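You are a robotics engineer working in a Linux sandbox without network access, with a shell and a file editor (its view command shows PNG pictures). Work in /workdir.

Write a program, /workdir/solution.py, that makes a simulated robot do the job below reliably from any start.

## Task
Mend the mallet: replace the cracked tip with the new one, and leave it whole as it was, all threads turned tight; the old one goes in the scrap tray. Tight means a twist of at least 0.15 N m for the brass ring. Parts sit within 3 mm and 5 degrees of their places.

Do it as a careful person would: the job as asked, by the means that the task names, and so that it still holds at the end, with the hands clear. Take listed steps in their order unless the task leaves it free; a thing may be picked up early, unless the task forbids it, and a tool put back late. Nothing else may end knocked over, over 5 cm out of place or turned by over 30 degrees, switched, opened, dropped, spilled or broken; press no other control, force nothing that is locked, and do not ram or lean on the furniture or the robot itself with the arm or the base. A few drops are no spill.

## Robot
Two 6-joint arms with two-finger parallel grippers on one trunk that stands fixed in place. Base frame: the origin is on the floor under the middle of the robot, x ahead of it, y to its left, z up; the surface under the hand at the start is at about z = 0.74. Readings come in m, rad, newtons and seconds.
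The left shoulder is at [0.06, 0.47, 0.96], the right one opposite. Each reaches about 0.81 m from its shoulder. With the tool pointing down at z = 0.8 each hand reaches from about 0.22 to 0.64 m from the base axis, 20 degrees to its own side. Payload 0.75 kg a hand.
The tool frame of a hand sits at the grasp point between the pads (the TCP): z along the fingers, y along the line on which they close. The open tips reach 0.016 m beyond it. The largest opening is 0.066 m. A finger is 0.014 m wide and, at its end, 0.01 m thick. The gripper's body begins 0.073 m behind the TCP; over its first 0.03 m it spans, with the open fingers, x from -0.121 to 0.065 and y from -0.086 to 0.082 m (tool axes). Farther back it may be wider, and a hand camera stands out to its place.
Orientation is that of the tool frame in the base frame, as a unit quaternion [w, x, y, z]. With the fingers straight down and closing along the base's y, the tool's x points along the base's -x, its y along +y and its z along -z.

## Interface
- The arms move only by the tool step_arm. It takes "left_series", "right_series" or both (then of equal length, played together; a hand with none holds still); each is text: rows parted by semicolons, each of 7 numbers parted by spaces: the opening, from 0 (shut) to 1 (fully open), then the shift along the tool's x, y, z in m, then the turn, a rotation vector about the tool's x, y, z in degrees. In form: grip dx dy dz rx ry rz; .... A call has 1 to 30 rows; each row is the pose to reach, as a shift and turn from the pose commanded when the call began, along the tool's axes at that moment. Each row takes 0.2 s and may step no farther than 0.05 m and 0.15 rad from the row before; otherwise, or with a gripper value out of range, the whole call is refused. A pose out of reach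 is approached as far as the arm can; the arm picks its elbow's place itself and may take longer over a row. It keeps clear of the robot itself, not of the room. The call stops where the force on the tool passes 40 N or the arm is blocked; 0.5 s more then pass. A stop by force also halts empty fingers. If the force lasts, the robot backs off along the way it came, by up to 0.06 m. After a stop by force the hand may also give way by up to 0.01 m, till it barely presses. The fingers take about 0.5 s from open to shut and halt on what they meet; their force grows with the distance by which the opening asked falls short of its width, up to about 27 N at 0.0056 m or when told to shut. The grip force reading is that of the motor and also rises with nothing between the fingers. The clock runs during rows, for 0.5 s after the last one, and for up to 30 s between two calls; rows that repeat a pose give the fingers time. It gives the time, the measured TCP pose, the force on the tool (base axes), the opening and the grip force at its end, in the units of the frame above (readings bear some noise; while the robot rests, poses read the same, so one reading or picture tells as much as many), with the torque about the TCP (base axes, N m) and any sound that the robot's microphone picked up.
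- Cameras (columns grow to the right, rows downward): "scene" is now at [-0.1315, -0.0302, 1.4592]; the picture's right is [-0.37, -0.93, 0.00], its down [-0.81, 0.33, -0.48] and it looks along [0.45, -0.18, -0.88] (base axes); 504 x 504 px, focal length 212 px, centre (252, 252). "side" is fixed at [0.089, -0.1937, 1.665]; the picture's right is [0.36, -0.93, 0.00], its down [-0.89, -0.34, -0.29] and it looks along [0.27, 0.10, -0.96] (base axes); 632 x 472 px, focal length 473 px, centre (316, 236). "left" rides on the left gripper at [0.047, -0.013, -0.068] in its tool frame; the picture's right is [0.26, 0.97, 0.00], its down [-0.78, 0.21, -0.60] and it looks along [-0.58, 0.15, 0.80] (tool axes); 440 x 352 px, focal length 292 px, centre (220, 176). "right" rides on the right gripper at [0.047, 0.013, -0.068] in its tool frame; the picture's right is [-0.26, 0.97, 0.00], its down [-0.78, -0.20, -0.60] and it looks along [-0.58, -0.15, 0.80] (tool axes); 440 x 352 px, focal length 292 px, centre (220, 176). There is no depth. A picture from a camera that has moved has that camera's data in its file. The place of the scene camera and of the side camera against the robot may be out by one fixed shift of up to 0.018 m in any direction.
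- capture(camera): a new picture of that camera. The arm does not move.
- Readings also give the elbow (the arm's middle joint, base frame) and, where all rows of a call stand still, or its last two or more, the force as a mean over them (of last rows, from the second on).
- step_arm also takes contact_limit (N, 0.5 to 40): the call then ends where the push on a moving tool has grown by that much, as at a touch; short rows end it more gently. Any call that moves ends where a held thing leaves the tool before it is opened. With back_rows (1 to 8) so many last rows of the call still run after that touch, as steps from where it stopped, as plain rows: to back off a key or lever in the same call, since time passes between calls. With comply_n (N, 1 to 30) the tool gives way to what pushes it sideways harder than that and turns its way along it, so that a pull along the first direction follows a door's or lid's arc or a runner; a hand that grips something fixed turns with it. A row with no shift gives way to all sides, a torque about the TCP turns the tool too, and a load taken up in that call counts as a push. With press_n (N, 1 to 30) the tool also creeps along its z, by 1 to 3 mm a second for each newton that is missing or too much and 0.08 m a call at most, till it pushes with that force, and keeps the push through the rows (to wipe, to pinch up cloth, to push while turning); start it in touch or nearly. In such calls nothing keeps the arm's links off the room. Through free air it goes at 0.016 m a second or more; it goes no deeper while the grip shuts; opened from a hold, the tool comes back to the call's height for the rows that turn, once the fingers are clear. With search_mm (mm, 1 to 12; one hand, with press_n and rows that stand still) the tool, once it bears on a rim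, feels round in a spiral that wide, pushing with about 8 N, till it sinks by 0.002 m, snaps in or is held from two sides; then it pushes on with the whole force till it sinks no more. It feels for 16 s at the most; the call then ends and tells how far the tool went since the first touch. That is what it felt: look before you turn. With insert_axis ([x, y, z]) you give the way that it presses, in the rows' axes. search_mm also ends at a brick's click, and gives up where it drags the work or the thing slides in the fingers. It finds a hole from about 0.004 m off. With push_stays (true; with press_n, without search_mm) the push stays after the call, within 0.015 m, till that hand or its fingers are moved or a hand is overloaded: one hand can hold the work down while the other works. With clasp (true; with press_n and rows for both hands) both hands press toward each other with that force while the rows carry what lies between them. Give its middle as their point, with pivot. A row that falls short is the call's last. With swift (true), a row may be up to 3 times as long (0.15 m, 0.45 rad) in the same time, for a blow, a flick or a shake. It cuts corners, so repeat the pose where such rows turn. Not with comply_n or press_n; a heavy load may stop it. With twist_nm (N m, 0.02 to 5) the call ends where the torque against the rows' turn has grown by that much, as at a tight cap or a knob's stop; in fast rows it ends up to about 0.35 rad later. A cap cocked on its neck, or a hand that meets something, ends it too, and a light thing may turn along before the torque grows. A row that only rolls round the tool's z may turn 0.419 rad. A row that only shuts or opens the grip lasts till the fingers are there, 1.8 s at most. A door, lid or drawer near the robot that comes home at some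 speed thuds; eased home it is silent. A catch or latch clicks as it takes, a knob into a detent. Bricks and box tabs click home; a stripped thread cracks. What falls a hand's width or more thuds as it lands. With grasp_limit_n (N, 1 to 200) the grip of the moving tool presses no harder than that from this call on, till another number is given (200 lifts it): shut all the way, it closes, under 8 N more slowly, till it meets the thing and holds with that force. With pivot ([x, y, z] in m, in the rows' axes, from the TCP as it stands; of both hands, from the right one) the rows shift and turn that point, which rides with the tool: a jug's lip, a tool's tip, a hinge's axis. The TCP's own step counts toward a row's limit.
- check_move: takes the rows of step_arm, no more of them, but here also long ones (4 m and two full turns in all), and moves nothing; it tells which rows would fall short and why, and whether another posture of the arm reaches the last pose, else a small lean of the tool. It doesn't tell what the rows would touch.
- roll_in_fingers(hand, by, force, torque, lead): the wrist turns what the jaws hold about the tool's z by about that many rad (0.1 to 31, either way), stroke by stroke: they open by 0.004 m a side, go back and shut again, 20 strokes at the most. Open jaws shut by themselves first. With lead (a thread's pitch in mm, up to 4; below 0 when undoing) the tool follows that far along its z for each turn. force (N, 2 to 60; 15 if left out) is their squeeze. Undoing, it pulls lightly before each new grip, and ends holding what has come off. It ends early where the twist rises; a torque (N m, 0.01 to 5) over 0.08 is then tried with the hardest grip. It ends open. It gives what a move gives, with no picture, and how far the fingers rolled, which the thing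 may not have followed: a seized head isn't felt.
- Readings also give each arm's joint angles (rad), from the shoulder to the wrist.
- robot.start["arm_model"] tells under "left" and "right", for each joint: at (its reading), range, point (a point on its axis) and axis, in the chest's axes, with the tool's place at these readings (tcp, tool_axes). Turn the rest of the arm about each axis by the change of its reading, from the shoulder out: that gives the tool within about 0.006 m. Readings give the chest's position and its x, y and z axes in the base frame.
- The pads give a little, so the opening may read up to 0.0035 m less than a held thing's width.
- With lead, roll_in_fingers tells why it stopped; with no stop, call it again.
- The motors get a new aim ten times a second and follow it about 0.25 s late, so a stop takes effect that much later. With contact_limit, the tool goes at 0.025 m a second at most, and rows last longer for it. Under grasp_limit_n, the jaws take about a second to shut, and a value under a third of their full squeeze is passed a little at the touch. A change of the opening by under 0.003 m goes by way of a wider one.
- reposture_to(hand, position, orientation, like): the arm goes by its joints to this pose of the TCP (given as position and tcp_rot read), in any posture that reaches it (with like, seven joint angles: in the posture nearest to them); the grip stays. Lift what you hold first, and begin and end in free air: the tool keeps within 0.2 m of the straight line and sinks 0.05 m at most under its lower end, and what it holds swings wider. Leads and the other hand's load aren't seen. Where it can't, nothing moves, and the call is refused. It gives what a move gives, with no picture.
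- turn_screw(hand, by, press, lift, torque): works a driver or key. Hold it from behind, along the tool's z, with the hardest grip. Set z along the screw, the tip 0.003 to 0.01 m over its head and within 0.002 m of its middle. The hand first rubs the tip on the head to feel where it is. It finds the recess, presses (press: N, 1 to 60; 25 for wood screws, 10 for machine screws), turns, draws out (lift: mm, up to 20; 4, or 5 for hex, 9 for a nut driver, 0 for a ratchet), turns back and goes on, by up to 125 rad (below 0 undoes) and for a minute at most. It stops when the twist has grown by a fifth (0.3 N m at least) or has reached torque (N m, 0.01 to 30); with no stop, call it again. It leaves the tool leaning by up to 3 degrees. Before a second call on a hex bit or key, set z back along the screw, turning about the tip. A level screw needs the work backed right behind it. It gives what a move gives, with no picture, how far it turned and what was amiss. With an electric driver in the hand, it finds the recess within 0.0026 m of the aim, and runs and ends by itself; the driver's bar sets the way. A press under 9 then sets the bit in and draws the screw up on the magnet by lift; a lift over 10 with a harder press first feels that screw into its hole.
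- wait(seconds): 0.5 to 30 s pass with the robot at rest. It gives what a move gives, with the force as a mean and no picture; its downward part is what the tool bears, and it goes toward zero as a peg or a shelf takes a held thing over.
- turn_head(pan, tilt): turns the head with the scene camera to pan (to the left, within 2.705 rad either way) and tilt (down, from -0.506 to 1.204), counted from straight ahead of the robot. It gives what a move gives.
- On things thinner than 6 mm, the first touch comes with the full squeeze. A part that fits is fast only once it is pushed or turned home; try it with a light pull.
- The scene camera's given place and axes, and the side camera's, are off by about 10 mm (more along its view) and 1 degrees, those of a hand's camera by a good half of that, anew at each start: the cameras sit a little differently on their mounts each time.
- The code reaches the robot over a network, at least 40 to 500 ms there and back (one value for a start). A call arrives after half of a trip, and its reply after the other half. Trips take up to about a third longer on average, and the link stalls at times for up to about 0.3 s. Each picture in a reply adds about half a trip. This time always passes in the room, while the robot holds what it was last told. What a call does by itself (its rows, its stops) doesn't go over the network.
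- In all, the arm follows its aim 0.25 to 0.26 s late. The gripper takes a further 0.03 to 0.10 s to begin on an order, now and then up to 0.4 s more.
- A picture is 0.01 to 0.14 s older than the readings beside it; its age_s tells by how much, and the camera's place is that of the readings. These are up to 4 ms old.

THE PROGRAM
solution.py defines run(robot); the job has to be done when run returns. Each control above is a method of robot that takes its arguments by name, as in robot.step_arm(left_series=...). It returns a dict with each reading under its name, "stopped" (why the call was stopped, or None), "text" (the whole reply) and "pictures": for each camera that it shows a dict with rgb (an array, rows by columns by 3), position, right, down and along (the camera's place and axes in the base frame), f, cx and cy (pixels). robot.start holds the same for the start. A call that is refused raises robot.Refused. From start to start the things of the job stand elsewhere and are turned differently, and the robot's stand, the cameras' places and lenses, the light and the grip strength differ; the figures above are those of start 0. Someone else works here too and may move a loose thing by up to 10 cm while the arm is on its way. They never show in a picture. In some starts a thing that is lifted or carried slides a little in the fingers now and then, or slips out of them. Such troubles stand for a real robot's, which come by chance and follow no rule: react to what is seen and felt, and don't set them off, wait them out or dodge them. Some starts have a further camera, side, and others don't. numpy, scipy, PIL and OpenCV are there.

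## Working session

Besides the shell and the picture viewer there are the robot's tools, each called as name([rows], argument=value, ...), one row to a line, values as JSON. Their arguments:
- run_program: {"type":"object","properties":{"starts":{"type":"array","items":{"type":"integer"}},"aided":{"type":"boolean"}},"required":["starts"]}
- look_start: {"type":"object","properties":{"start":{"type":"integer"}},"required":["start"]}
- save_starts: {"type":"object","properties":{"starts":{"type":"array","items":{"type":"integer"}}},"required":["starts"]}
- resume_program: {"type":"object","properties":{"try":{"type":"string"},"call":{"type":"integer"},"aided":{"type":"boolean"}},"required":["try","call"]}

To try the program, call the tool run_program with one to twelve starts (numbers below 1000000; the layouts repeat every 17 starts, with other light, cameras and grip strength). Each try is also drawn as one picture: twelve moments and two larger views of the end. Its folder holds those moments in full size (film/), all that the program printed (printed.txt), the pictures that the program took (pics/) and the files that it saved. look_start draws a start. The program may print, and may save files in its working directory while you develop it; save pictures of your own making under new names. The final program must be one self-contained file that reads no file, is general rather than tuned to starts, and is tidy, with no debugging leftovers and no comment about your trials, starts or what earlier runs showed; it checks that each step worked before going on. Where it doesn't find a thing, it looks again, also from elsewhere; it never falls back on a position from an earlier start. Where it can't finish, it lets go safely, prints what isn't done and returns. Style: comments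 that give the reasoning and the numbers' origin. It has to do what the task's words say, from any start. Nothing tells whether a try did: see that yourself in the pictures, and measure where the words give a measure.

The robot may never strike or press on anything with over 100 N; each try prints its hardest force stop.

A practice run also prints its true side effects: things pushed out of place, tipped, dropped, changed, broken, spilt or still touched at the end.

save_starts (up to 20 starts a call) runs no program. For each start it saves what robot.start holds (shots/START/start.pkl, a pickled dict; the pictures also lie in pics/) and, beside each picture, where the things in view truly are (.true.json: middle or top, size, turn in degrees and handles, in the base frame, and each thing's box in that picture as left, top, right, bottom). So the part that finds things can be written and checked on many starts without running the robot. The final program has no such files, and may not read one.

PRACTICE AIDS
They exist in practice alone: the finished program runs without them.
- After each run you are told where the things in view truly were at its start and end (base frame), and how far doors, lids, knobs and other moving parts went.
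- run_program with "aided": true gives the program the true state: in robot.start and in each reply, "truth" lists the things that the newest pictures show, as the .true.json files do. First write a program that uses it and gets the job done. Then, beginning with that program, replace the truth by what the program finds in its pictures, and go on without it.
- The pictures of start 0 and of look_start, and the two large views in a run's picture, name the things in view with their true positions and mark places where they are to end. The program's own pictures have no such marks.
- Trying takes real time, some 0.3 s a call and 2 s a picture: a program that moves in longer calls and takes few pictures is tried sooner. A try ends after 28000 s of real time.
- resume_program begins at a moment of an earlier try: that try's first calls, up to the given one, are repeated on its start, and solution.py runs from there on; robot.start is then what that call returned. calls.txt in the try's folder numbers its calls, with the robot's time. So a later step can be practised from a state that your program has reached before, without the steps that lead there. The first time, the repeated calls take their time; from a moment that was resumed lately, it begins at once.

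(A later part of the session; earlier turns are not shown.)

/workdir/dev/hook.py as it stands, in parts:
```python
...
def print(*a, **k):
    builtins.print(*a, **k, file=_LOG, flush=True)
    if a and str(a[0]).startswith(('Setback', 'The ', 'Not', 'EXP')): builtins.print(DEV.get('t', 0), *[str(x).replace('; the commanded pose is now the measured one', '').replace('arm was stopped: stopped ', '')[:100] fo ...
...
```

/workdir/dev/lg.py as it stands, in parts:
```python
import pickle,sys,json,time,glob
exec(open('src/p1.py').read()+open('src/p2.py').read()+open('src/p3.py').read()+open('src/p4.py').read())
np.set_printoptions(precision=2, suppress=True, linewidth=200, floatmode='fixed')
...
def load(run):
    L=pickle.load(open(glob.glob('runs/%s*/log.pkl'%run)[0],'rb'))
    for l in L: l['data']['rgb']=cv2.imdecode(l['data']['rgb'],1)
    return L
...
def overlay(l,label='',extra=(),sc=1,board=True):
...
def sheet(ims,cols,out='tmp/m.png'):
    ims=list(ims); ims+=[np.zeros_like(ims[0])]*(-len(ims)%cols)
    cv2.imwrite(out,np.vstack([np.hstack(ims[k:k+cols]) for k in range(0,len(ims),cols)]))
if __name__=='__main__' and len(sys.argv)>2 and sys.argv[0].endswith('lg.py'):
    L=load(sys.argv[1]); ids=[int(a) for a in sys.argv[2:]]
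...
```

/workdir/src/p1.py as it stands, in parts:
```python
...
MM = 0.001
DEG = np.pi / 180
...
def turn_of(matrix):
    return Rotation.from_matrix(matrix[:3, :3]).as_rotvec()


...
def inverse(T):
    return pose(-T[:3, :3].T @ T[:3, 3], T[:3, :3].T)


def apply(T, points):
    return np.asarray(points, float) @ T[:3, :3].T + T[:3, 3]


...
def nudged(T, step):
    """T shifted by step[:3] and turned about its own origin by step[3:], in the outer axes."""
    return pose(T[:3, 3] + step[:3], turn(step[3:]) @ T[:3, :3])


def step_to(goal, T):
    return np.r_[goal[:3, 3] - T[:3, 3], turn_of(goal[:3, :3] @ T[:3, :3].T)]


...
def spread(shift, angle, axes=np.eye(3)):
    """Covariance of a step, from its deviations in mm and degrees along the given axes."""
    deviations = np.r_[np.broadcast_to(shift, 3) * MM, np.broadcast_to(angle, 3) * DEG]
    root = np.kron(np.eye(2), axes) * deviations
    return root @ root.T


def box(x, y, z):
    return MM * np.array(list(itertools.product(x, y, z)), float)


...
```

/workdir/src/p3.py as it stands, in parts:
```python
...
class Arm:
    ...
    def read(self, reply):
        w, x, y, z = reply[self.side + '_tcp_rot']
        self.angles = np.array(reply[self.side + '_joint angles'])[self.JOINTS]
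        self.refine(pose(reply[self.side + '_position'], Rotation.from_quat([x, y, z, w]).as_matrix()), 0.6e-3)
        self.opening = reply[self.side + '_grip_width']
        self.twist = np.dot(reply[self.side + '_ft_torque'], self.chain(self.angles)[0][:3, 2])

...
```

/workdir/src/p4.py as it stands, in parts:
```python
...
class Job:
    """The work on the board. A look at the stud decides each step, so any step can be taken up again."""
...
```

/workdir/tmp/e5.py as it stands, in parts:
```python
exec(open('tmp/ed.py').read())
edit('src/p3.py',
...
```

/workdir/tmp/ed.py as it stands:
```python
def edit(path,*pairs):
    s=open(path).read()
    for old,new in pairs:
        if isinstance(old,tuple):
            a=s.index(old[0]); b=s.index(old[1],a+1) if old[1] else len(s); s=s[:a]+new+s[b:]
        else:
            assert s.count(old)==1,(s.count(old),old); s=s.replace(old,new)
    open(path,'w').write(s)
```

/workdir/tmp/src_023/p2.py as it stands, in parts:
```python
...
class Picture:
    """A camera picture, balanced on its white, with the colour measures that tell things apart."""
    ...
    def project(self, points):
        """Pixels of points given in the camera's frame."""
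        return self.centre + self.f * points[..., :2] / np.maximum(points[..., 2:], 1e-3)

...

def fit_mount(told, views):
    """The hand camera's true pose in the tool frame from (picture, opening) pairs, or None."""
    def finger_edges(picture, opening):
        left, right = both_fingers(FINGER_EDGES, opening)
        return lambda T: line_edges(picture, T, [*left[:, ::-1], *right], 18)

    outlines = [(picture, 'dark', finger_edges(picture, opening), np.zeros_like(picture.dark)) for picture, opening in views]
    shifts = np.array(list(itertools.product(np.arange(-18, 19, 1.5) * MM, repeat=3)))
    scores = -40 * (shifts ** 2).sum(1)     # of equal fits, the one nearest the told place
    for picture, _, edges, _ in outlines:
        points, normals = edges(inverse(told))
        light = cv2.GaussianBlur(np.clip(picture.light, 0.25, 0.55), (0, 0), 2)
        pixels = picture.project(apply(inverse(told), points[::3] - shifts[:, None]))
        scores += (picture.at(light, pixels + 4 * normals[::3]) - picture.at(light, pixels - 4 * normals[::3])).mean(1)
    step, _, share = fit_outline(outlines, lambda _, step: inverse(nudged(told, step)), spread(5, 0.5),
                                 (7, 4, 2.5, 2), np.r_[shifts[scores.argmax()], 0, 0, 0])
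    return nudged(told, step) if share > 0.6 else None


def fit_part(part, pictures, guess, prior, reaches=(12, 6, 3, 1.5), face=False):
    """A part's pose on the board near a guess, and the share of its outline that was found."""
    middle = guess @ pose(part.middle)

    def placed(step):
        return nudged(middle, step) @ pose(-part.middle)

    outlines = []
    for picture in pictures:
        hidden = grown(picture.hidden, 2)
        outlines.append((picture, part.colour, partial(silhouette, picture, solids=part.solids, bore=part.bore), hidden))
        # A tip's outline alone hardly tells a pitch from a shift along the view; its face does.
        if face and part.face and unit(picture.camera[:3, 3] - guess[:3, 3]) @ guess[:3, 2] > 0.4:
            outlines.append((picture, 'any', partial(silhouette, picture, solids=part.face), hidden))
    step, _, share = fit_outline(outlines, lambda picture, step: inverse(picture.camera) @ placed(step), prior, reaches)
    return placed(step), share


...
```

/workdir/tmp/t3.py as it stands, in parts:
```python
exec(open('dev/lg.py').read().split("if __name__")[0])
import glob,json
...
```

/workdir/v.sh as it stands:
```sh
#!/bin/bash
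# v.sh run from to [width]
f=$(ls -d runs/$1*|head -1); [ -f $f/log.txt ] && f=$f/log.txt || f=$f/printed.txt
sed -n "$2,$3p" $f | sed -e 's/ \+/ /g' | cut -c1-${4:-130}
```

run_program(starts=[314,315,316,317,318,319,320,321], aided=true)

```text
start 314: the program ran to its end; ended at 789 s after 372 calls; force stops 0; side effects: none; picture: runs/031_start314/film.png
truly, at the start (base frame, m): tip middle [0.526, -0.034, 0.76], turned 137.0 degrees; brass ring middle [0.46, -0.03, 0.805], turned -90.0 degrees; cracked tip middle [0.46, -0.03, 0.813], turned -90.0 degrees; scrap tray top [0.386, 0.012, 0.752], turned -88.0 degrees; scrap tray middle [0.386, 0.012, 0.759], turned -88.0 degrees; mallet middle [0.46, -0.117, 0.777], turned -90.0 degrees; mallet work board middle [0.48, -0.07, 0.765], turned -90.0 degrees
truly, at the end (base frame, m): tip middle [0.46, -0.031, 0.813], turned -103.0 degrees; brass ring middle [0.499, -0.07, 0.763], turned 67.0 degrees; cracked tip middle [0.392, 0.011, 0.764], turned -128.0 degrees; scrap tray top [0.386, 0.012, 0.752], turned -88.0 degrees; black two-by-four brick middle [0.374, 0.562, 0.746], turned -90.0 degrees; black two-by-four brick middle [0.424, 0.564, 0.746], turned 88.0 degrees; folded yellow t-shirt middle [0.47, -0.555, 0.771], turned -89.0 degrees; black two-by-four brick middle [0.47, 0.529, 0.746], turned -88.0 degrees; folded yellow t-shirt middle [0.48, -0.551, 0.75], turned -91.0 degrees; black two-by-six brick middle [0.374, 0.638, 0.746], turned 92.0 degrees; black two-by-four brick middle [0.476, 0.595, 0.746], turned 86.0 degrees; black two-by-six brick middle [0.424, 0.641, 0.746], turned -91.0 degrees
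212.8 Setback: the brass ring slipped out of the fingers.
355.8 Setback: the new tip slipped out of the fingers.
494.5 Setback: the brass ring lies where the fingers cannot get at it.
525.6 Setback: the brass ring lies where the fingers cannot get at it.
553.9 Setback: the brass ring lies where the fingers cannot get at it.
580.6 Setback: the brass ring lies where the fingers cannot get at it.
608.8 Setback: the brass ring lies where the fingers cannot get at it.
637.4 Setback: the brass ring lies where the fingers cannot get at it.
666.5 Setback: the brass ring lies where the fingers cannot get at it.
694.9 Setback: the brass ring lies where the fingers cannot get at it.
721.6 Setback: the brass ring lies where the fingers cannot get at it.
751.6 Setback: the brass ring lies where the fingers cannot get at it.
781.2 Setback: the brass ring lies where the fingers cannot get at it.
788.6 Not done: setting the ring on, and what comes after it.

start 315: the program ran to its end; ended at 546 s after 273 calls; force stops 0; side effects: none; picture: runs/031_start315/film.png
truly, at the start (base frame, m): tip middle [0.302, -0.046, 0.76], turned -59.0 degrees; brass ring middle [0.41, 0.02, 0.805], turned -90.0 degrees; cracked tip middle [0.41, 0.02, 0.813], turned -90.0 degrees; scrap tray top [0.39, 0.13, 0.752], turned -90.0 degrees; mallet middle [0.41, -0.067, 0.777], turned -90.0 degrees; scrap tray middle [0.39, 0.13, 0.759], turned -90.0 degrees; mallet work board middle [0.43, -0.02, 0.765], turned -90.0 degrees
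truly, at the end (base frame, m): tip middle [0.41, 0.021, 0.813], turned -107.0 degrees; brass ring middle [0.41, 0.021, 0.805], turned 31.0 degrees; cracked tip middle [0.397, 0.13, 0.764], turned -40.0 degrees; scrap tray top [0.39, 0.131, 0.752], turned -90.0 degrees; folded yellow t-shirt middle [0.42, -0.505, 0.771], turned -89.0 degrees; folded yellow t-shirt middle [0.43, -0.5, 0.75], turned -91.0 degrees; black two-by-four brick middle [0.42, 0.579, 0.746], turned -88.0 degrees; black two-by-four brick middle [0.323, 0.612, 0.746], turned -90.0 degrees; black two-by-four brick middle [0.374, 0.614, 0.746], turned 88.0 degrees; black two-by-four brick middle [0.425, 0.645, 0.746], turned 86.0 degrees; scrap tray middle [0.39, 0.131, 0.759], turned -90.0 degrees; black two-by-six brick middle [0.324, 0.688, 0.746], turned 92.0 degrees; black two-by-six brick middle [0.374, 0.691, 0.746], turned -91.0 degrees
546.0 The mallet is mended; the ring bore a twist of 0.42 N m by the reading.

start 316: the program ran to its end; ended at 610 s after 340 calls; force stops 0; side effects: none; picture: runs/031_start316/film.png
truly, at the start (base frame, m): tip middle [0.471, -0.06, 0.76], turned -59.0 degrees; brass ring middle [0.41, 0.02, 0.805], turned -90.0 degrees; cracked tip middle [0.41, 0.02, 0.813], turned -90.0 degrees; scrap tray top [0.494, 0.069, 0.752], turned -7.0 degrees; mallet middle [0.41, -0.067, 0.777], turned -90.0 degrees; mallet work board middle [0.43, -0.02, 0.765], turned -90.0 degrees; scrap tray middle [0.494, 0.069, 0.759], turned -7.0 degrees
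truly, at the end (base frame, m): tip middle [0.471, -0.06, 0.76], turned -59.0 degrees; brass ring middle [0.41, 0.02, 0.805], turned -90.0 degrees; cracked tip middle [0.41, 0.02, 0.813], turned -90.0 degrees; scrap tray top [0.494, 0.069, 0.752], turned -7.0 degrees; folded yellow t-shirt middle [0.42, -0.505, 0.771], turned -89.0 degrees; folded yellow t-shirt middle [0.43, -0.501, 0.75], turned -91.0 degrees; black two-by-four brick middle [0.42, 0.579, 0.746], turned -88.0 degrees; black two-by-four brick middle [0.324, 0.612, 0.746], turned -90.0 degrees; black two-by-four brick middle [0.374, 0.614, 0.746], turned 88.0 degrees; black two-by-four brick middle [0.426, 0.645, 0.746], turned 86.0 degrees; black two-by-six brick middle [0.324, 0.688, 0.746], turned 92.0 degrees; black two-by-six brick middle [0.374, 0.691, 0.746], turned -91.0 degrees; yellow two-by-two brick middle [0.423, 0.703, 0.746], turned 95.0 degrees
46.4 Setback: the left camera does not find its fingers or the board.
93.6 Setback: the left camera does not find its fingers or the board.
140.2 Setback: the left camera does not find its fingers or the board.
186.6 Setback: the left camera does not find its fingers or the board.
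232.3 Setback: the left camera does not find its fingers or the board.
278.4 Setback: the left camera does not find its fingers or the board.
325.2 Setback: the left camera does not find its fingers or the board.
372.8 Setback: the left camera does not find its fingers or the board.
418.6 Setback: the left camera does not find its fingers or the board.
464.4 Setback: the left camera does not find its fingers or the board.
510.6 Setback: the left camera does not find its fingers or the board.
556.4 Setback: the left camera does not find its fingers or the board.
602.8 Setback: the left camera does not find its fingers or the board.
609.6 Not done: finding the mallet, and what comes after it.

start 317: the program ran to its end; ended at 636 s after 290 calls; force stops 0; side effects: none; picture: runs/031_start317/film.png
truly, at the start (base frame, m): tip middle [0.359, -0.108, 0.76], turned 99.0 degrees; brass ring middle [0.46, -0.03, 0.805], turned -90.0 degrees; cracked tip middle [0.46, -0.03, 0.813], turned -90.0 degrees; scrap tray top [0.487, 0.065, 0.752], turned 135.0 degrees; scrap tray middle [0.487, 0.065, 0.759], turned 135.0 degrees; mallet middle [0.46, -0.117, 0.777], turned -90.0 degrees; mallet work board middle [0.48, -0.07, 0.765], turned -90.0 degrees
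truly, at the end (base frame, m): tip middle [0.458, -0.031, 0.813], turned 102.0 degrees; brass ring middle [0.459, -0.031, 0.805], turned -87.0 degrees; cracked tip middle [0.492, 0.063, 0.764], turned -28.0 degrees; scrap tray top [0.486, 0.064, 0.752], turned 135.0 degrees; folded yellow t-shirt middle [0.47, -0.555, 0.771], turned -89.0 degrees; black two-by-four brick middle [0.374, 0.562, 0.746], turned -90.0 degrees; black two-by-four brick middle [0.424, 0.564, 0.746], turned 88.0 degrees; folded yellow t-shirt middle [0.48, -0.551, 0.75], turned -91.0 degrees; black two-by-four brick middle [0.47, 0.529, 0.746], turned -88.0 degrees; black two-by-six brick middle [0.374, 0.638, 0.746], turned 92.0 degrees; black two-by-four brick middle [0.476, 0.595, 0.746], turned 86.0 degrees; black two-by-six brick middle [0.424, 0.641, 0.746], turned -91.0 degrees; mallet middle [0.459, -0.118, 0.777], turned -89.0 degrees
203.7 Setback: the brass ring slipped out of the fingers.
635.6 The mallet is mended; the ring bore a twist of 0.46 N m by the reading.

start 318: the program ran to its end; ended at 656 s after 314 calls; force stops 0; side effects: none; picture: runs/031_start318/film.png
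truly, at the start (base frame, m): tip middle [0.277, -0.103, 0.76], turned 81.0 degrees; brass ring middle [0.36, -0.13, 0.805], turned -90.0 degrees; cracked tip middle [0.36, -0.13, 0.813], turned -90.0 degrees; scrap tray top [0.34, -0.02, 0.752], turned -90.0 degrees; scrap tray middle [0.34, -0.02, 0.759], turned -90.0 degrees; mallet middle [0.36, -0.217, 0.777], turned -90.0 degrees; mallet work board middle [0.38, -0.17, 0.765], turned -90.0 degrees; mallet leaflet middle [0.699, -0.266, 0.873], turned -103.0 degrees; folded yellow t-shirt middle [0.37, -0.655, 0.771], turned -89.0 degrees; folded yellow t-shirt middle [0.38, -0.651, 0.75], turned -91.0 degrees
truly, at the end (base frame, m): tip middle [0.376, -0.235, 0.76], turned -9.0 degrees; brass ring middle [0.333, -0.041, 0.759], turned -105.0 degrees; cracked tip middle [0.361, 0.001, 0.763], turned -168.0 degrees; scrap tray top [0.34, -0.02, 0.752], turned -90.0 degrees; black two-by-four brick middle [0.37, 0.429, 0.746], turned -88.0 degrees; black two-by-four brick middle [0.324, 0.464, 0.746], turned 88.0 degrees; black two-by-four brick middle [0.274, 0.462, 0.746], turned -90.0 degrees; black two-by-four brick middle [0.376, 0.495, 0.746], turned 86.0 degrees; black two-by-six brick middle [0.324, 0.541, 0.746], turned -91.0 degrees; black two-by-six brick middle [0.274, 0.538, 0.746], turned 92.0 degrees; mallet middle [0.36, -0.216, 0.777], turned -90.0 degrees; mallet work board middle [0.38, -0.17, 0.765], turned -90.0 degrees; folded yellow t-shirt middle [0.37, -0.655, 0.771], turned -89.0 degrees; folded yellow t-shirt middle [0.38, -0.651, 0.75], turned -91.0 degrees; white base plate middle [0.33, 0.679, 0.742], turned -88.0 degrees
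187.7 Setback: the brass ring slipped out of the fingers.
311.8 Setback: the new tip slipped out of the fingers.
346.6 Setback: the new tip lies where the fingers cannot get at it.
377.7 Setback: the new tip lies where the fingers cannot get at it.
408.1 Setback: the new tip lies where the fingers cannot get at it.
437.0 Setback: the new tip lies where the fingers cannot get at it.
466.6 Setback: the new tip lies where the fingers cannot get at it.
496.0 Setback: the new tip lies where the fingers cannot get at it.
527.7 Setback: the new tip lies where the fingers cannot get at it.
557.0 Setback: the new tip lies where the fingers cannot get at it.
585.9 Setback: the new tip lies where the fingers cannot get at it.
614.9 Setback: the new tip lies where the fingers cannot get at it.
644.4 Setback: the new tip lies where the fingers cannot get at it.
655.6 Not done: seating the new tip, and what comes after it.

start 319: the program ran to its end; ended at 612 s after 309 calls; force stops 0; side effects: none; picture: runs/031_start319/film.png
truly, at the start (base frame, m): tip middle [0.313, -0.058, 0.76], turned -85.0 degrees; brass ring middle [0.41, 0.02, 0.805], turned -90.0 degrees; cracked tip middle [0.41, 0.02, 0.813], turned -90.0 degrees; scrap tray top [0.431, 0.104, 0.752], turned -22.0 degrees; mallet middle [0.41, -0.067, 0.777], turned -90.0 degrees; mallet work board middle [0.43, -0.02, 0.765], turned -90.0 degrees; scrap tray middle [0.431, 0.104, 0.759], turned -22.0 degrees
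truly, at the end (base frame, m): tip middle [0.412, 0.02, 0.813], turned -132.0 degrees; brass ring middle [0.412, 0.02, 0.805], turned 21.0 degrees; cracked tip middle [0.438, 0.101, 0.764], turned -11.0 degrees; scrap tray top [0.432, 0.104, 0.752], turned -22.0 degrees; folded yellow t-shirt middle [0.42, -0.505, 0.771], turned -89.0 degrees; folded yellow t-shirt middle [0.43, -0.5, 0.75], turned -91.0 degrees; black two-by-four brick middle [0.42, 0.579, 0.746], turned -88.0 degrees; black two-by-four brick middle [0.323, 0.612, 0.746], turned -90.0 degrees; black two-by-four brick middle [0.374, 0.614, 0.746], turned 88.0 degrees; black two-by-four brick middle [0.425, 0.645, 0.746], turned 86.0 degrees; black two-by-six brick middle [0.324, 0.688, 0.746], turned 92.0 degrees; black two-by-six brick middle [0.374, 0.691, 0.746], turned -91.0 degrees; scrap tray middle [0.432, 0.104, 0.759], turned -22.0 degrees; yellow two-by-two brick middle [0.423, 0.703, 0.746], turned 95.0 degrees
228.1 Setback: the left camera does not find its fingers or the board.
611.7 The mallet is mended; the ring bore a twist of 0.47 N m by the reading.

start 320: the program ran to its end; ended at 666 s after 321 calls; force stops 0; side effects: none; picture: runs/031_start320/film.png
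truly, at the start (base frame, m): tip middle [0.332, -0.045, 0.76], turned -112.0 degrees; brass ring middle [0.41, -0.03, 0.805], turned -90.0 degrees; cracked tip middle [0.41, -0.03, 0.813], turned -90.0 degrees; scrap tray top [0.416, 0.057, 0.752], turned 76.0 degrees; scrap tray middle [0.416, 0.057, 0.759], turned 76.0 degrees; mallet middle [0.41, -0.117, 0.777], turned -90.0 degrees; mallet work board middle [0.43, -0.07, 0.765], turned -90.0 degrees
truly, at the end (base frame, m): tip middle [0.392, -0.149, 0.761], turned -75.0 degrees; brass ring middle [0.453, -0.162, 0.755], turned 52.0 degrees; cracked tip middle [0.419, 0.056, 0.764], turned -138.0 degrees; scrap tray top [0.413, 0.053, 0.752], turned 77.0 degrees; folded yellow t-shirt middle [0.42, -0.555, 0.771], turned -89.0 degrees; black two-by-four brick middle [0.323, 0.562, 0.746], turned -90.0 degrees; black two-by-four brick middle [0.42, 0.529, 0.746], turned -88.0 degrees; black two-by-four brick middle [0.374, 0.564, 0.746], turned 88.0 degrees; folded yellow t-shirt middle [0.43, -0.55, 0.75], turned -91.0 degrees; black two-by-four brick middle [0.425, 0.595, 0.746], turned 86.0 degrees; black two-by-six brick middle [0.324, 0.638, 0.746], turned 92.0 degrees; black two-by-six brick middle [0.374, 0.641, 0.746], turned -91.0 degrees; mallet middle [0.408, -0.121, 0.777], turned -90.0 degrees
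211.8 Setback: the brass ring slipped out of the fingers.
346.4 Setback: the new tip slipped out of the fingers.
382.4 Setback: the new tip lies where the fingers cannot get at it.
410.6 Setback: the new tip lies where the fingers cannot get at it.
438.6 Setback: the new tip lies where the fingers cannot get at it.
465.1 Setback: the new tip lies where the fingers cannot get at it.
492.5 Setback: the new tip lies where the fingers cannot get at it.
519.9 Setback: the new tip lies where the fingers cannot get at it.
547.3 Setback: the new tip lies where the fingers cannot get at it.
576.0 Setback: the new tip lies where the fingers cannot get at it.
603.4 Setback: the new tip lies where the fingers cannot get at it.
631.4 Setback: the new tip lies where the fingers cannot get at it.
658.9 Setback: the new tip lies where the fingers cannot get at it.
665.6 Not done: seating the new tip, and what comes after it.

start 321: the program ran to its end; ended at 1182 s after 615 calls; force stops 7, the hardest at 44 N; side effects: none; picture: runs/031_start321/film.png
truly, at the start (base frame, m): tip middle [0.272, -0.032, 0.751], turned -97.0 degrees; brass ring middle [0.41, 0.02, 0.805], turned -90.0 degrees; cracked tip middle [0.41, 0.02, 0.813], turned -90.0 degrees; scrap tray top [0.453, 0.104, 0.752], turned -19.0 degrees; scrap tray middle [0.453, 0.104, 0.759], turned -19.0 degrees; mallet middle [0.41, -0.067, 0.777], turned -90.0 degrees; mallet work board middle [0.43, -0.02, 0.765], turned -90.0 degrees; mallet leaflet middle [0.735, -0.029, 0.873], turned -93.0 degrees
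truly, at the end (base frame, m): tip middle [0.41, 0.021, 0.813], turned 35.0 degrees; brass ring middle [0.357, 0.095, 0.759], turned -21.0 degrees; cracked tip middle [0.339, 0.071, 0.763], turned 17.0 degrees; scrap tray top [0.338, 0.106, 0.752], turned -45.0 degrees; folded yellow t-shirt middle [0.42, -0.505, 0.771], turned -89.0 degrees; folded yellow t-shirt middle [0.43, -0.501, 0.75], turned -91.0 degrees; black two-by-four brick middle [0.42, 0.579, 0.746], turned -88.0 degrees; black two-by-four brick middle [0.324, 0.612, 0.746], turned -90.0 degrees; black two-by-four brick middle [0.374, 0.614, 0.746], turned 88.0 degrees; black two-by-four brick middle [0.426, 0.645, 0.746], turned 86.0 degrees; scrap tray middle [0.338, 0.106, 0.759], turned -45.0 degrees; black two-by-six brick middle [0.324, 0.688, 0.746], turned 92.0 degrees; black two-by-six brick middle [0.374, 0.691, 0.746], turned -91.0 degrees
173.7 Setback: the brass ring slipped out of the fingers.
239.7 Setback: the left in row 3 (left hand): the force on the tool passed its limit at 40 N (the readings
352.4 Setback: the left in row 3 (left hand): the force on the tool passed its limit at 40 N (the readings
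444.5 Setback: the left in row 3 (left hand): the force on the tool passed its limit at 40 N (the readings
516.2 Setback: the cracked tip cannot be brought to the tray.
570.8 Setback: the cracked tip cannot be brought to the tray.
622.6 Setback: the cracked tip cannot be brought to the tray.
892.9 Setback: the fingers closed to 39 mm, not on the brass ring.
1009.7 Setback: the ring does not go over the tip.
1067.6 Setback: the left in row 4 (left hand): the force on the tool passed its limit at 40 N (the readings
1103.4 Setback: the left in row 3 (left hand): the force on the tool passed its limit at 44 N (the readings
1137.8 Setback: the left in row 3 (left hand): the force on the tool passed its limit at 42 N (the readings
1176.2 Setback: the left in row 3 (left hand): the force on the tool passed its limit at 40 N (the readings
1182.1 Not done: setting the ring on, and what comes after it.
```

```bash
cd /workdir; ./v.sh 031_start316 1 12 200; echo; grep -n -B8 -A10 "does not find" runs/031_start319/log.txt | sed -e 's/ \+/ /g; s/##.*//' | cut -c1-150 | head -30; ls runs/031_start316/pics/*.png | head -16 | xargs -n1 basename | tr '\n' ' '; python3 - <<'EOF'
import cv2,glob,numpy as np
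f=sorted(glob.glob('/workdir/runs/031_start316/pics/0*_left.png'))[:7]
ims=[cv2.imread(x) for x in f[1:7]]
cv2.imwrite('/workdir/tmp/m.png',np.vstack([np.hstack(ims[:3]),np.hstack(ims[3:6])]))
EOF
```

```text
 46 survey -> EXC Setback('the left camera does not find its fingers or the board') 
 46 recover -> EXC Setback('the left camera does not find its fingers or the board') 
Setback: the left camera does not find its fingers or the board.
 93 survey -> EXC Setback('the left camera does not find its fingers or the board') 
 93 recover -> EXC Setback('the left camera does not find its fingers or the board') 
Setback: the left camera does not find its fingers or the board.
 140 survey -> EXC Setback('the left camera does not find its fingers or the board') 
 140 recover -> EXC Setback('the left camera does not find its fingers or the board') 
Setback: the left camera does not find its fingers or the board.
 186 survey -> EXC Setback('the left camera does not find its fingers or the board') 
 186 recover -> EXC Setback('the left camera does not find its fingers or the board') 
Setback: the left camera does not find its fingers or the board.

50- 196 lower <100.2 71.8 16.0 t180> -> 0.0009 
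51- 200 let_go -> None 
52- 200 put_down (100 70 0) [0.0000] -> None 
53- 200 take_ring_off -> None 
54- 217 look#14 <-30.3 -1.9 174.0 t180> 0.66 [ 0.2 21.1 5.3] [ 0.4 -0.2 -2.3] 
55- 222 look#15 <-32.9 -24.0 148.7 t180> 0.36 [-0.5 -0.6 -0.1] [-0.1 0.1 -0.1] UNTIED
56- 225 look#16 <-33.5 -23.0 129.9 t180> 0.50 [-0.4 0.6 0.2] [ 0.0 -0.0 -0.0] UNTIED
57- 228 look#17 <-32.2 -24.1 198.4 t180> 0.55 [-0.4 -0.1 -0.0] [-0.1 0.0 -0.1] UNTIED
58:Setback: the left camera does not find its fingers or the board.
59- 232 look#18 <-18.0 -6.3 138.9 t180> 0.53 [-0.5 0.5 -0.2] [-0.0 0.0 -0.1] UNTIED
60- 232 look#19 <-18.0 -6.3 138.9 t180> 0.53 [-0.0 -0.0 -0.0] [-0.0 -0.0 -0.0] UNTIED
61- 246 look#20 <56.5 -16.1 172.3 t179> 0.90 [25.1 6.8 0.8] [-0.0 -0.2 0.0] 
62- 250 look#21 <31.4 -25.1 148.3 t179> 0.93 [ 0.7 -0.3 -0.5] [ 0.1 -0.1 0.0] 
63- 250 survey -> None 
64- 250 recover -> None 
65- 254 look#22 <0.6 0.2 103.4 t178> 0.99 [ 0.7 0.4 -0.5] [-0.0 -0.1 -0.0] 
66- 261 look#23 <-1.2 0.7 106.6 t177> 0.88 [ 0.1 0.1 -0.4] [-0.1 0.1 0.0] 
67- fits brass 0.31/0.12/0.21 reces 0.28 crack 0.81/0.93/0.96 new t 0.79/0.01/0.01 => [cracked tip,<0.3 -0.1 52.8 t0>] 
68- 261 plan cracked tip <0.3 -0.1 52.8 t0> (-84 27 4) [0.0000,1.7453,-1.7453,3.1416] -> [2.8808,left,<-2.3 -0.7 81.0 t164>] 
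000_left.png 000_right.png 000_scene.png 000_side.png 006_scene.png 011_left.png 014_left.png 018_left.png 020_left.png 024_left.png 026_left.png 030_left.png 032_left.png 039_scene.png 044_left.png 047_left.png 
```

View /workdir/tmp/m.png

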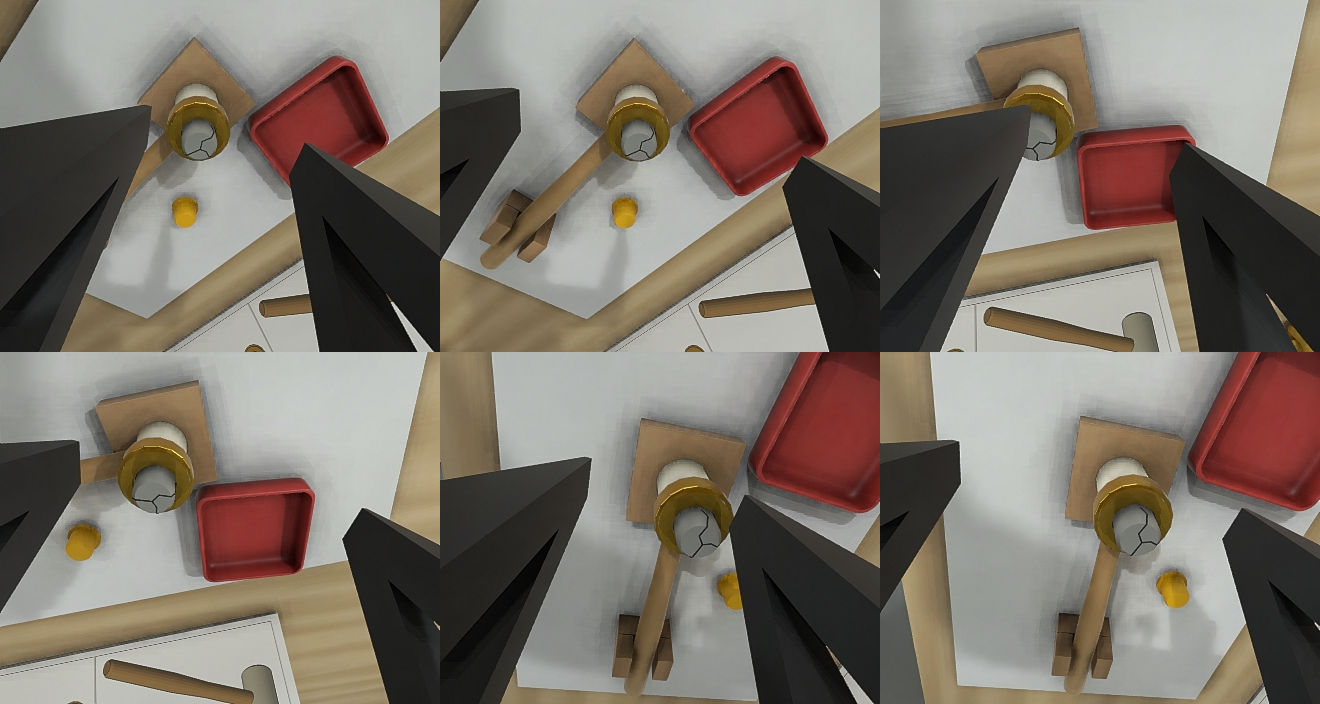

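```bash
cd /workdir; cat runs/031_start316/pics/011_left.json | tr -d ' \n' | cut -c1-400; echo; cat > tmp/t4.py <<'EOF'
exec(open('dev/lg.py').read().split("if __name__")[0])
import glob,json
def rd(f):
    d=json.load(open(f[:-3]+'json')); d['rgb']=cv2.imread(f)[...,::-1].copy(); return d
src=open('src/p2.py').read()
a=src.index('def fit_mount'); b=src.index('def fit_part')
exec(src[a:b].replace("return nudged(told, step) if share > 0.6 else None","return nudged(told, step), share, shifts[scores.argmax()], step, outlines"))
st=pickle.load(open('shots/0/start.pkl','rb'))
class Fake: Refused=RuntimeError
r=Fake(); r.start=st; told={a.side:a.told_mount for a in Job(r).arms}
ims=[]
for run,pairs in (('031_start316',((11,14),(18,20),(24,26))),):
  for p in pairs:
    D=[rd('runs/%s/pics/%03d_left.png'%(run,k)) for k in p]
    views=[(Picture(d),w) for d,w in zip(D,(.036,.066))]
    M,share,s0,step,outl=fit_mount(told['left'],views); print(run,p,D[0]['f'],'%.2f'%share,s0*1e3,step[:3]*1e3,step[3:]/DEG)
    if len(ims)<4:
      for d,(pic,_,edges,_) in zip(D,outl):
        im=cv2.resize(d['rgb'][...,::-1].copy(),None,fx=1.5,fy=1.5)
        for q in pic.project(apply(inverse(M),edges(inverse(M))[0])): cv2.circle(im,tuple(int(v) for v in (q+.5)*1.5),1,(0,0,255),-1)
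        ims.append(im)
sheet(ims[:2],2)
for run in sorted(glob.glob('runs/0[23]*/log.pkl')):
    if not run[5:8] in ('022','025','031'): continue
    L=pickle.load(open(run,'rb')); seen=[]
    for l in L:
        k=tuple(l['mount'][:3,3].round(6))
        if k not in seen:
            seen.append(k); side='left' if np.linalg.norm(turn_of(l['mount'][:3,:3]@told['left'][:3,:3].T))<.2 else 'right'
            s=step_to(l['mount'],told[side]); print(run[5:17],side[0],'%.0f'%l['data']['f'],(s[:3]*1e3).round(1),(s[3:]/DEG).round(1),end=' | ')
    print()
EOF
python3 tmp/t4.py | sed 's/ \+/ /g; s/\.\([0-9]\)0/.\1/g'
```

```text
{"position":[0.3412,0.0708,0.9864],"right":[0.6277,0.7785,0.0038],"down":[0.6241,-0.5062,0.5952],"along":[0.4653,-0.3712,-0.8036],"f":291.6,"cx":220.0,"cy":176.0,"age_s":0.039}

031_start316 (11, 14) 291.6 0.19 [-7.5 3.0 18.0] [-6.1 3.03 14.69] [0.05 0.23 0.08]
031_start316 (18, 20) 291.6 0.23 [-7.5 3.0 16.5] [-7.95 3.02 14.73] [-0.12 0.2 0.29]
031_start316 (24, 26) 291.6 0.16 [-7.5 -1.5 18.0] [-4.08 -5.26 8.43] [ 0.28 0.15 -0.25]
022_start108 l 292 [-5.0 1.8 6.4] [ 0.4 -0.2 -0.7] | 
022_start206 r 292 [-2.6 -2.8 1.6] [-0.3 0.1 0.4] | 
022_start207 l 292 [ 4.3 5.2 -1.5] [ 0.2 0.2 -0.2] | 
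022_start209 l 292 [-3.7 -3.1 2.6] [ 0.3 0.1 -0.0] | 022_start209 r 292 [-0.5 -2.8 -1.1] [-0.1 0.0 -0.0] | 
022_start211 l 292 [ 0.2 0.6 -0.7] [-0.2 -0.1 0.2] | 
022_start212 r 292 [ 0.2 1.0 -5.8] [ 0.1 -0.2 0.1] | 
022_start214 l 292 [-0.7 5.2 0.0] [ 0.2 -0.2 -0.0] | 022_start214 r 292 [ 6.6 -2.9 -13.0] [ 0.5 0.1 -0.1] | 
022_start216 r 292 [ 3.8 5.7 -3.2] [ 0.2 0.1 -0.1] | 
022_start217 l 292 [ 6.3 -0.6 -5.6] [-0.3 0.0 0.4] | 
022_start218 r 292 [ 3.1 -5.9 0.9] [-0.1 0.5 -0.3] | 
022_start219 l 292 [-0.3 -4.7 1.6] [ 0.1 -0.3 0.4] | 
022_start220 l 292 [ 2.6 -0.8 10.6] [-0.1 -0.2 -0.2] | 022_start220 r 292 [-0.5 2.6 -1.2] [0.0 0.3 0.2] | 
025_start300 r 292 [ 0.6 -3.6 -7.4] [-0.5 -0.1 0.4] | 025_start300 l 292 [ 3.7 -2.1 -0.9] [0.3 0.2 0.2] | 
025_start304 l 292 [ 8.1 -1.2 -0.7] [0.0 0.1 0.1] | 025_start304 r 292 [-0.6 0.5 8.3] [-0.0 -0.2 -0.1] | 
025_start306 r 292 [-0.8 0.3 8.8] [ 0.0 0.1 -0.1] | 
025_start307 r 292 [ 7.4 3.1 -3.3] [ 0.2 0.1 -0.3] | 
025_start308 r 292 [-0.9 -0.7 -0.2] [-0.2 -0.4 0.0] | 
025_start309 l 292 [-1.3 2.5 0.3] [ 0.4 -0.2 -0.2] | 025_start309 r 292 [-2.0 5.0 7.0] [ 0.2 -0.0 0.1] | 
025_start310 r 292 [ 1.9 -2.3 -5.2] [-0.1 0.1 0.3] | 
025_start311 l 292 [-0.9 -1.7 7.1] [ 0.2 0.2 -0.5] | 025_start311 r 292 [ 5.0 -3.8 -0.6] [ 0.1 0.4 -0.1] | 
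031_start314 r 292 [ 3.4 -4.6 4.3] [-0.3 0.1 0.4] | 
031_start315 l 292 [-7.4 -1.8 10.2] [ 0.3 -0.0 -0.3] | 

031_start317 r 292 [11.5 1.1 -8.3] [-0.0 0.0 0.0] | 031_start317 l 292 [14.5 2.8 -8.2] [-0.2 0.2 -0.0] | 
031_start318 r 292 [-2.8 1.6 4.9] [ 0.1 -0.3 -0.2] | 
031_start319 r 292 [-5.7 2.2 7.5] [ 0.2 -0.2 0.2] | 031_start319 l 292 [ 8.7 -3.0 -9.7] [ 0.3 0.5 -0.2] | 
031_start320 r 292 [ 0.7 -0.6 -4.4] [0.0 0.0 0.0] | 
031_start321 l 292 [-3.8 9.0 13.7] [-0.2 0.3 0.4] | 
```

View /workdir/tmp/m.png

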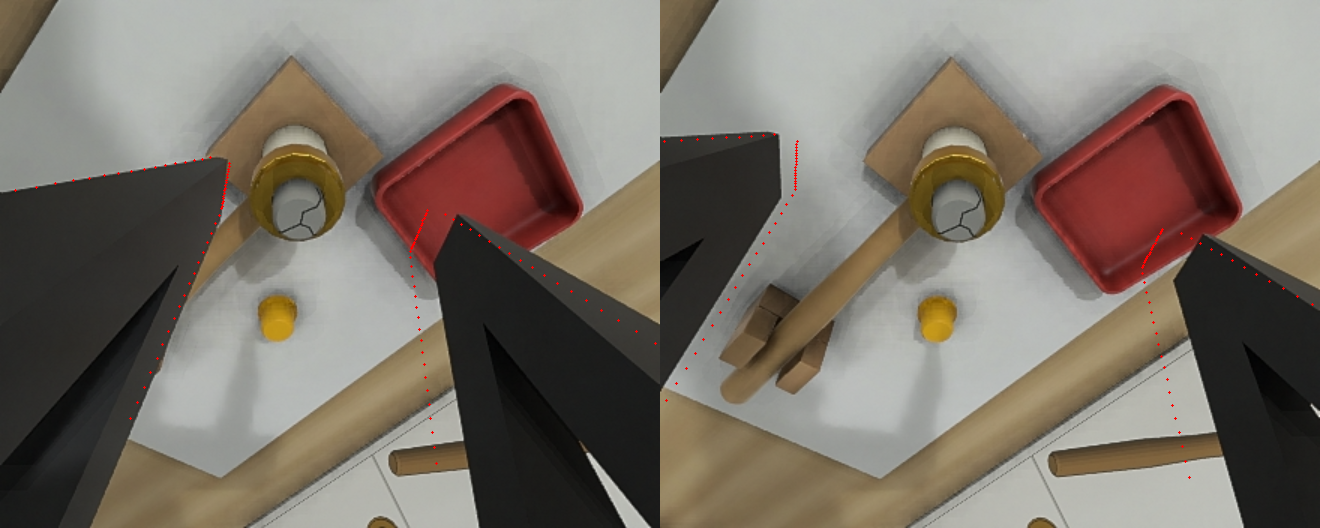

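```bash
cd /workdir; cat > tmp/e6.py <<'EOF'
exec(open('tmp/ed.py').read())
edit('src/p2.py',
("""    shifts = np.array(list(itertools.product(np.arange(-18, 19, 1.5) * MM, repeat=3)))
    scores = -40 * (shifts ** 2).sum(1)     # of equal fits, the one nearest the told place
""", """    # The camera is off by some 6 mm across its view and by more along it: search four times as far.
    across, along = np.arange(-24, 25, 1.5), np.arange(-40, 41, 2)
    shifts = box(across, across, along) @ told[:3, :3].T
    scores = -20 * (shifts ** 2).sum(1)     # of equal fits, the one nearest the told place
"""),
("inverse(nudged(told, step)), spread(5, 0.5),", "inverse(nudged(told, step)), spread(8, 0.5),"))
EOF
python3 tmp/e6.py; sed -i '/^for run in sorted(glob/,$d' tmp/t4.py; cat >> tmp/t4.py <<'EOF'
# all earlier calibrations again
import re
for run in sorted(glob.glob('runs/0[23]*/log.pkl')):
    if not run[5:8] in ('022','025','031'): continue
    L=pickle.load(open(run,'rb')); d=run[:-8]
    for side in ('left','right'):
        F=sorted(glob.glob(d+'/pics/*_%s.png'%side))[1:3]
        if len(F)<2: continue
        t0=time.time(); M,share,s0,step,_=fit_mount(told[side],[(Picture(rd(f)),w) for f,w in zip(F,(.036,.066))])
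        old=min([np.linalg.norm(l['mount'][:3,3]-M[:3,3]) for l in L],default=0)
        print('%s%s %.2f %.1f'%(d[-3:],side[0],share,old*1e3),end='; ')
print(time.time()-t0)
L=load('031_start319'); sheet([overlay(L[i],'#%d'%i) for i in (14,15,17)],3,'tmp/m2.png')
a=cv2.imread('tmp/m.png'); b=cv2.imread('tmp/m2.png'); cv2.imwrite('tmp/m.png',np.vstack([a[:,:1320],b]))
EOF
python3 tmp/t4.py | sed 's/ \+/ /g; s/\.\([0-9]\)0/.\1/g'
```

```text
031_start316 (11, 14) 291.6 0.9 [-10.71 1.31 24.45] [-10.59 1.66 23.85] [-0.31 0.38 0.4]
031_start316 (18, 20) 291.6 0.91 [-10.71 1.31 24.45] [-10.59 1.69 23.84] [-0.29 0.4 0.41]
031_start316 (24, 26) 291.6 0.93 [-10.71 1.31 24.45] [-10.57 1.65 23.91] [-0.31 0.35 0.39]
108l 1.0 0.3; 206r 0.95 0.1; 207l 0.95 0.4; 209l 0.86 0.1; 209r 0.97 0.1; 211l 0.95 0.1; 212r 0.93 0.5; 214l 0.96 0.2; 214r 0.99 0.4; 216r 0.91 0.1; 217l 0.9 0.0; 218r 0.9 0.5; 219l 0.93 0.4; 220l 0.97 0.1; 220r 1.0 0.3; 300l 0.99 0.1; 300r 0.92 0.4; 304l 0.99 0.2; 304r 0.98 0.2; 306r 0.91 0.0; 307r 0.98 0.3; 308r 0.97 0.2; 309l 0.94 0.1; 309r 0.91 0.2; 310r 0.94 0.4; 311l 0.93 0.1; 311r 1.0 0.1; 314r 0.96 0.2; 315l 0.94 0.3; 316l 0.9 0.0; 317l 0.99 0.1; 317r 0.87 0.2; 318r 0.96 0.3; 319l 0.98 0.3; 319r 0.9 0.1; 320r 0.91 0.3; 321l 0.93 0.1; 1.3430171012878418
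```

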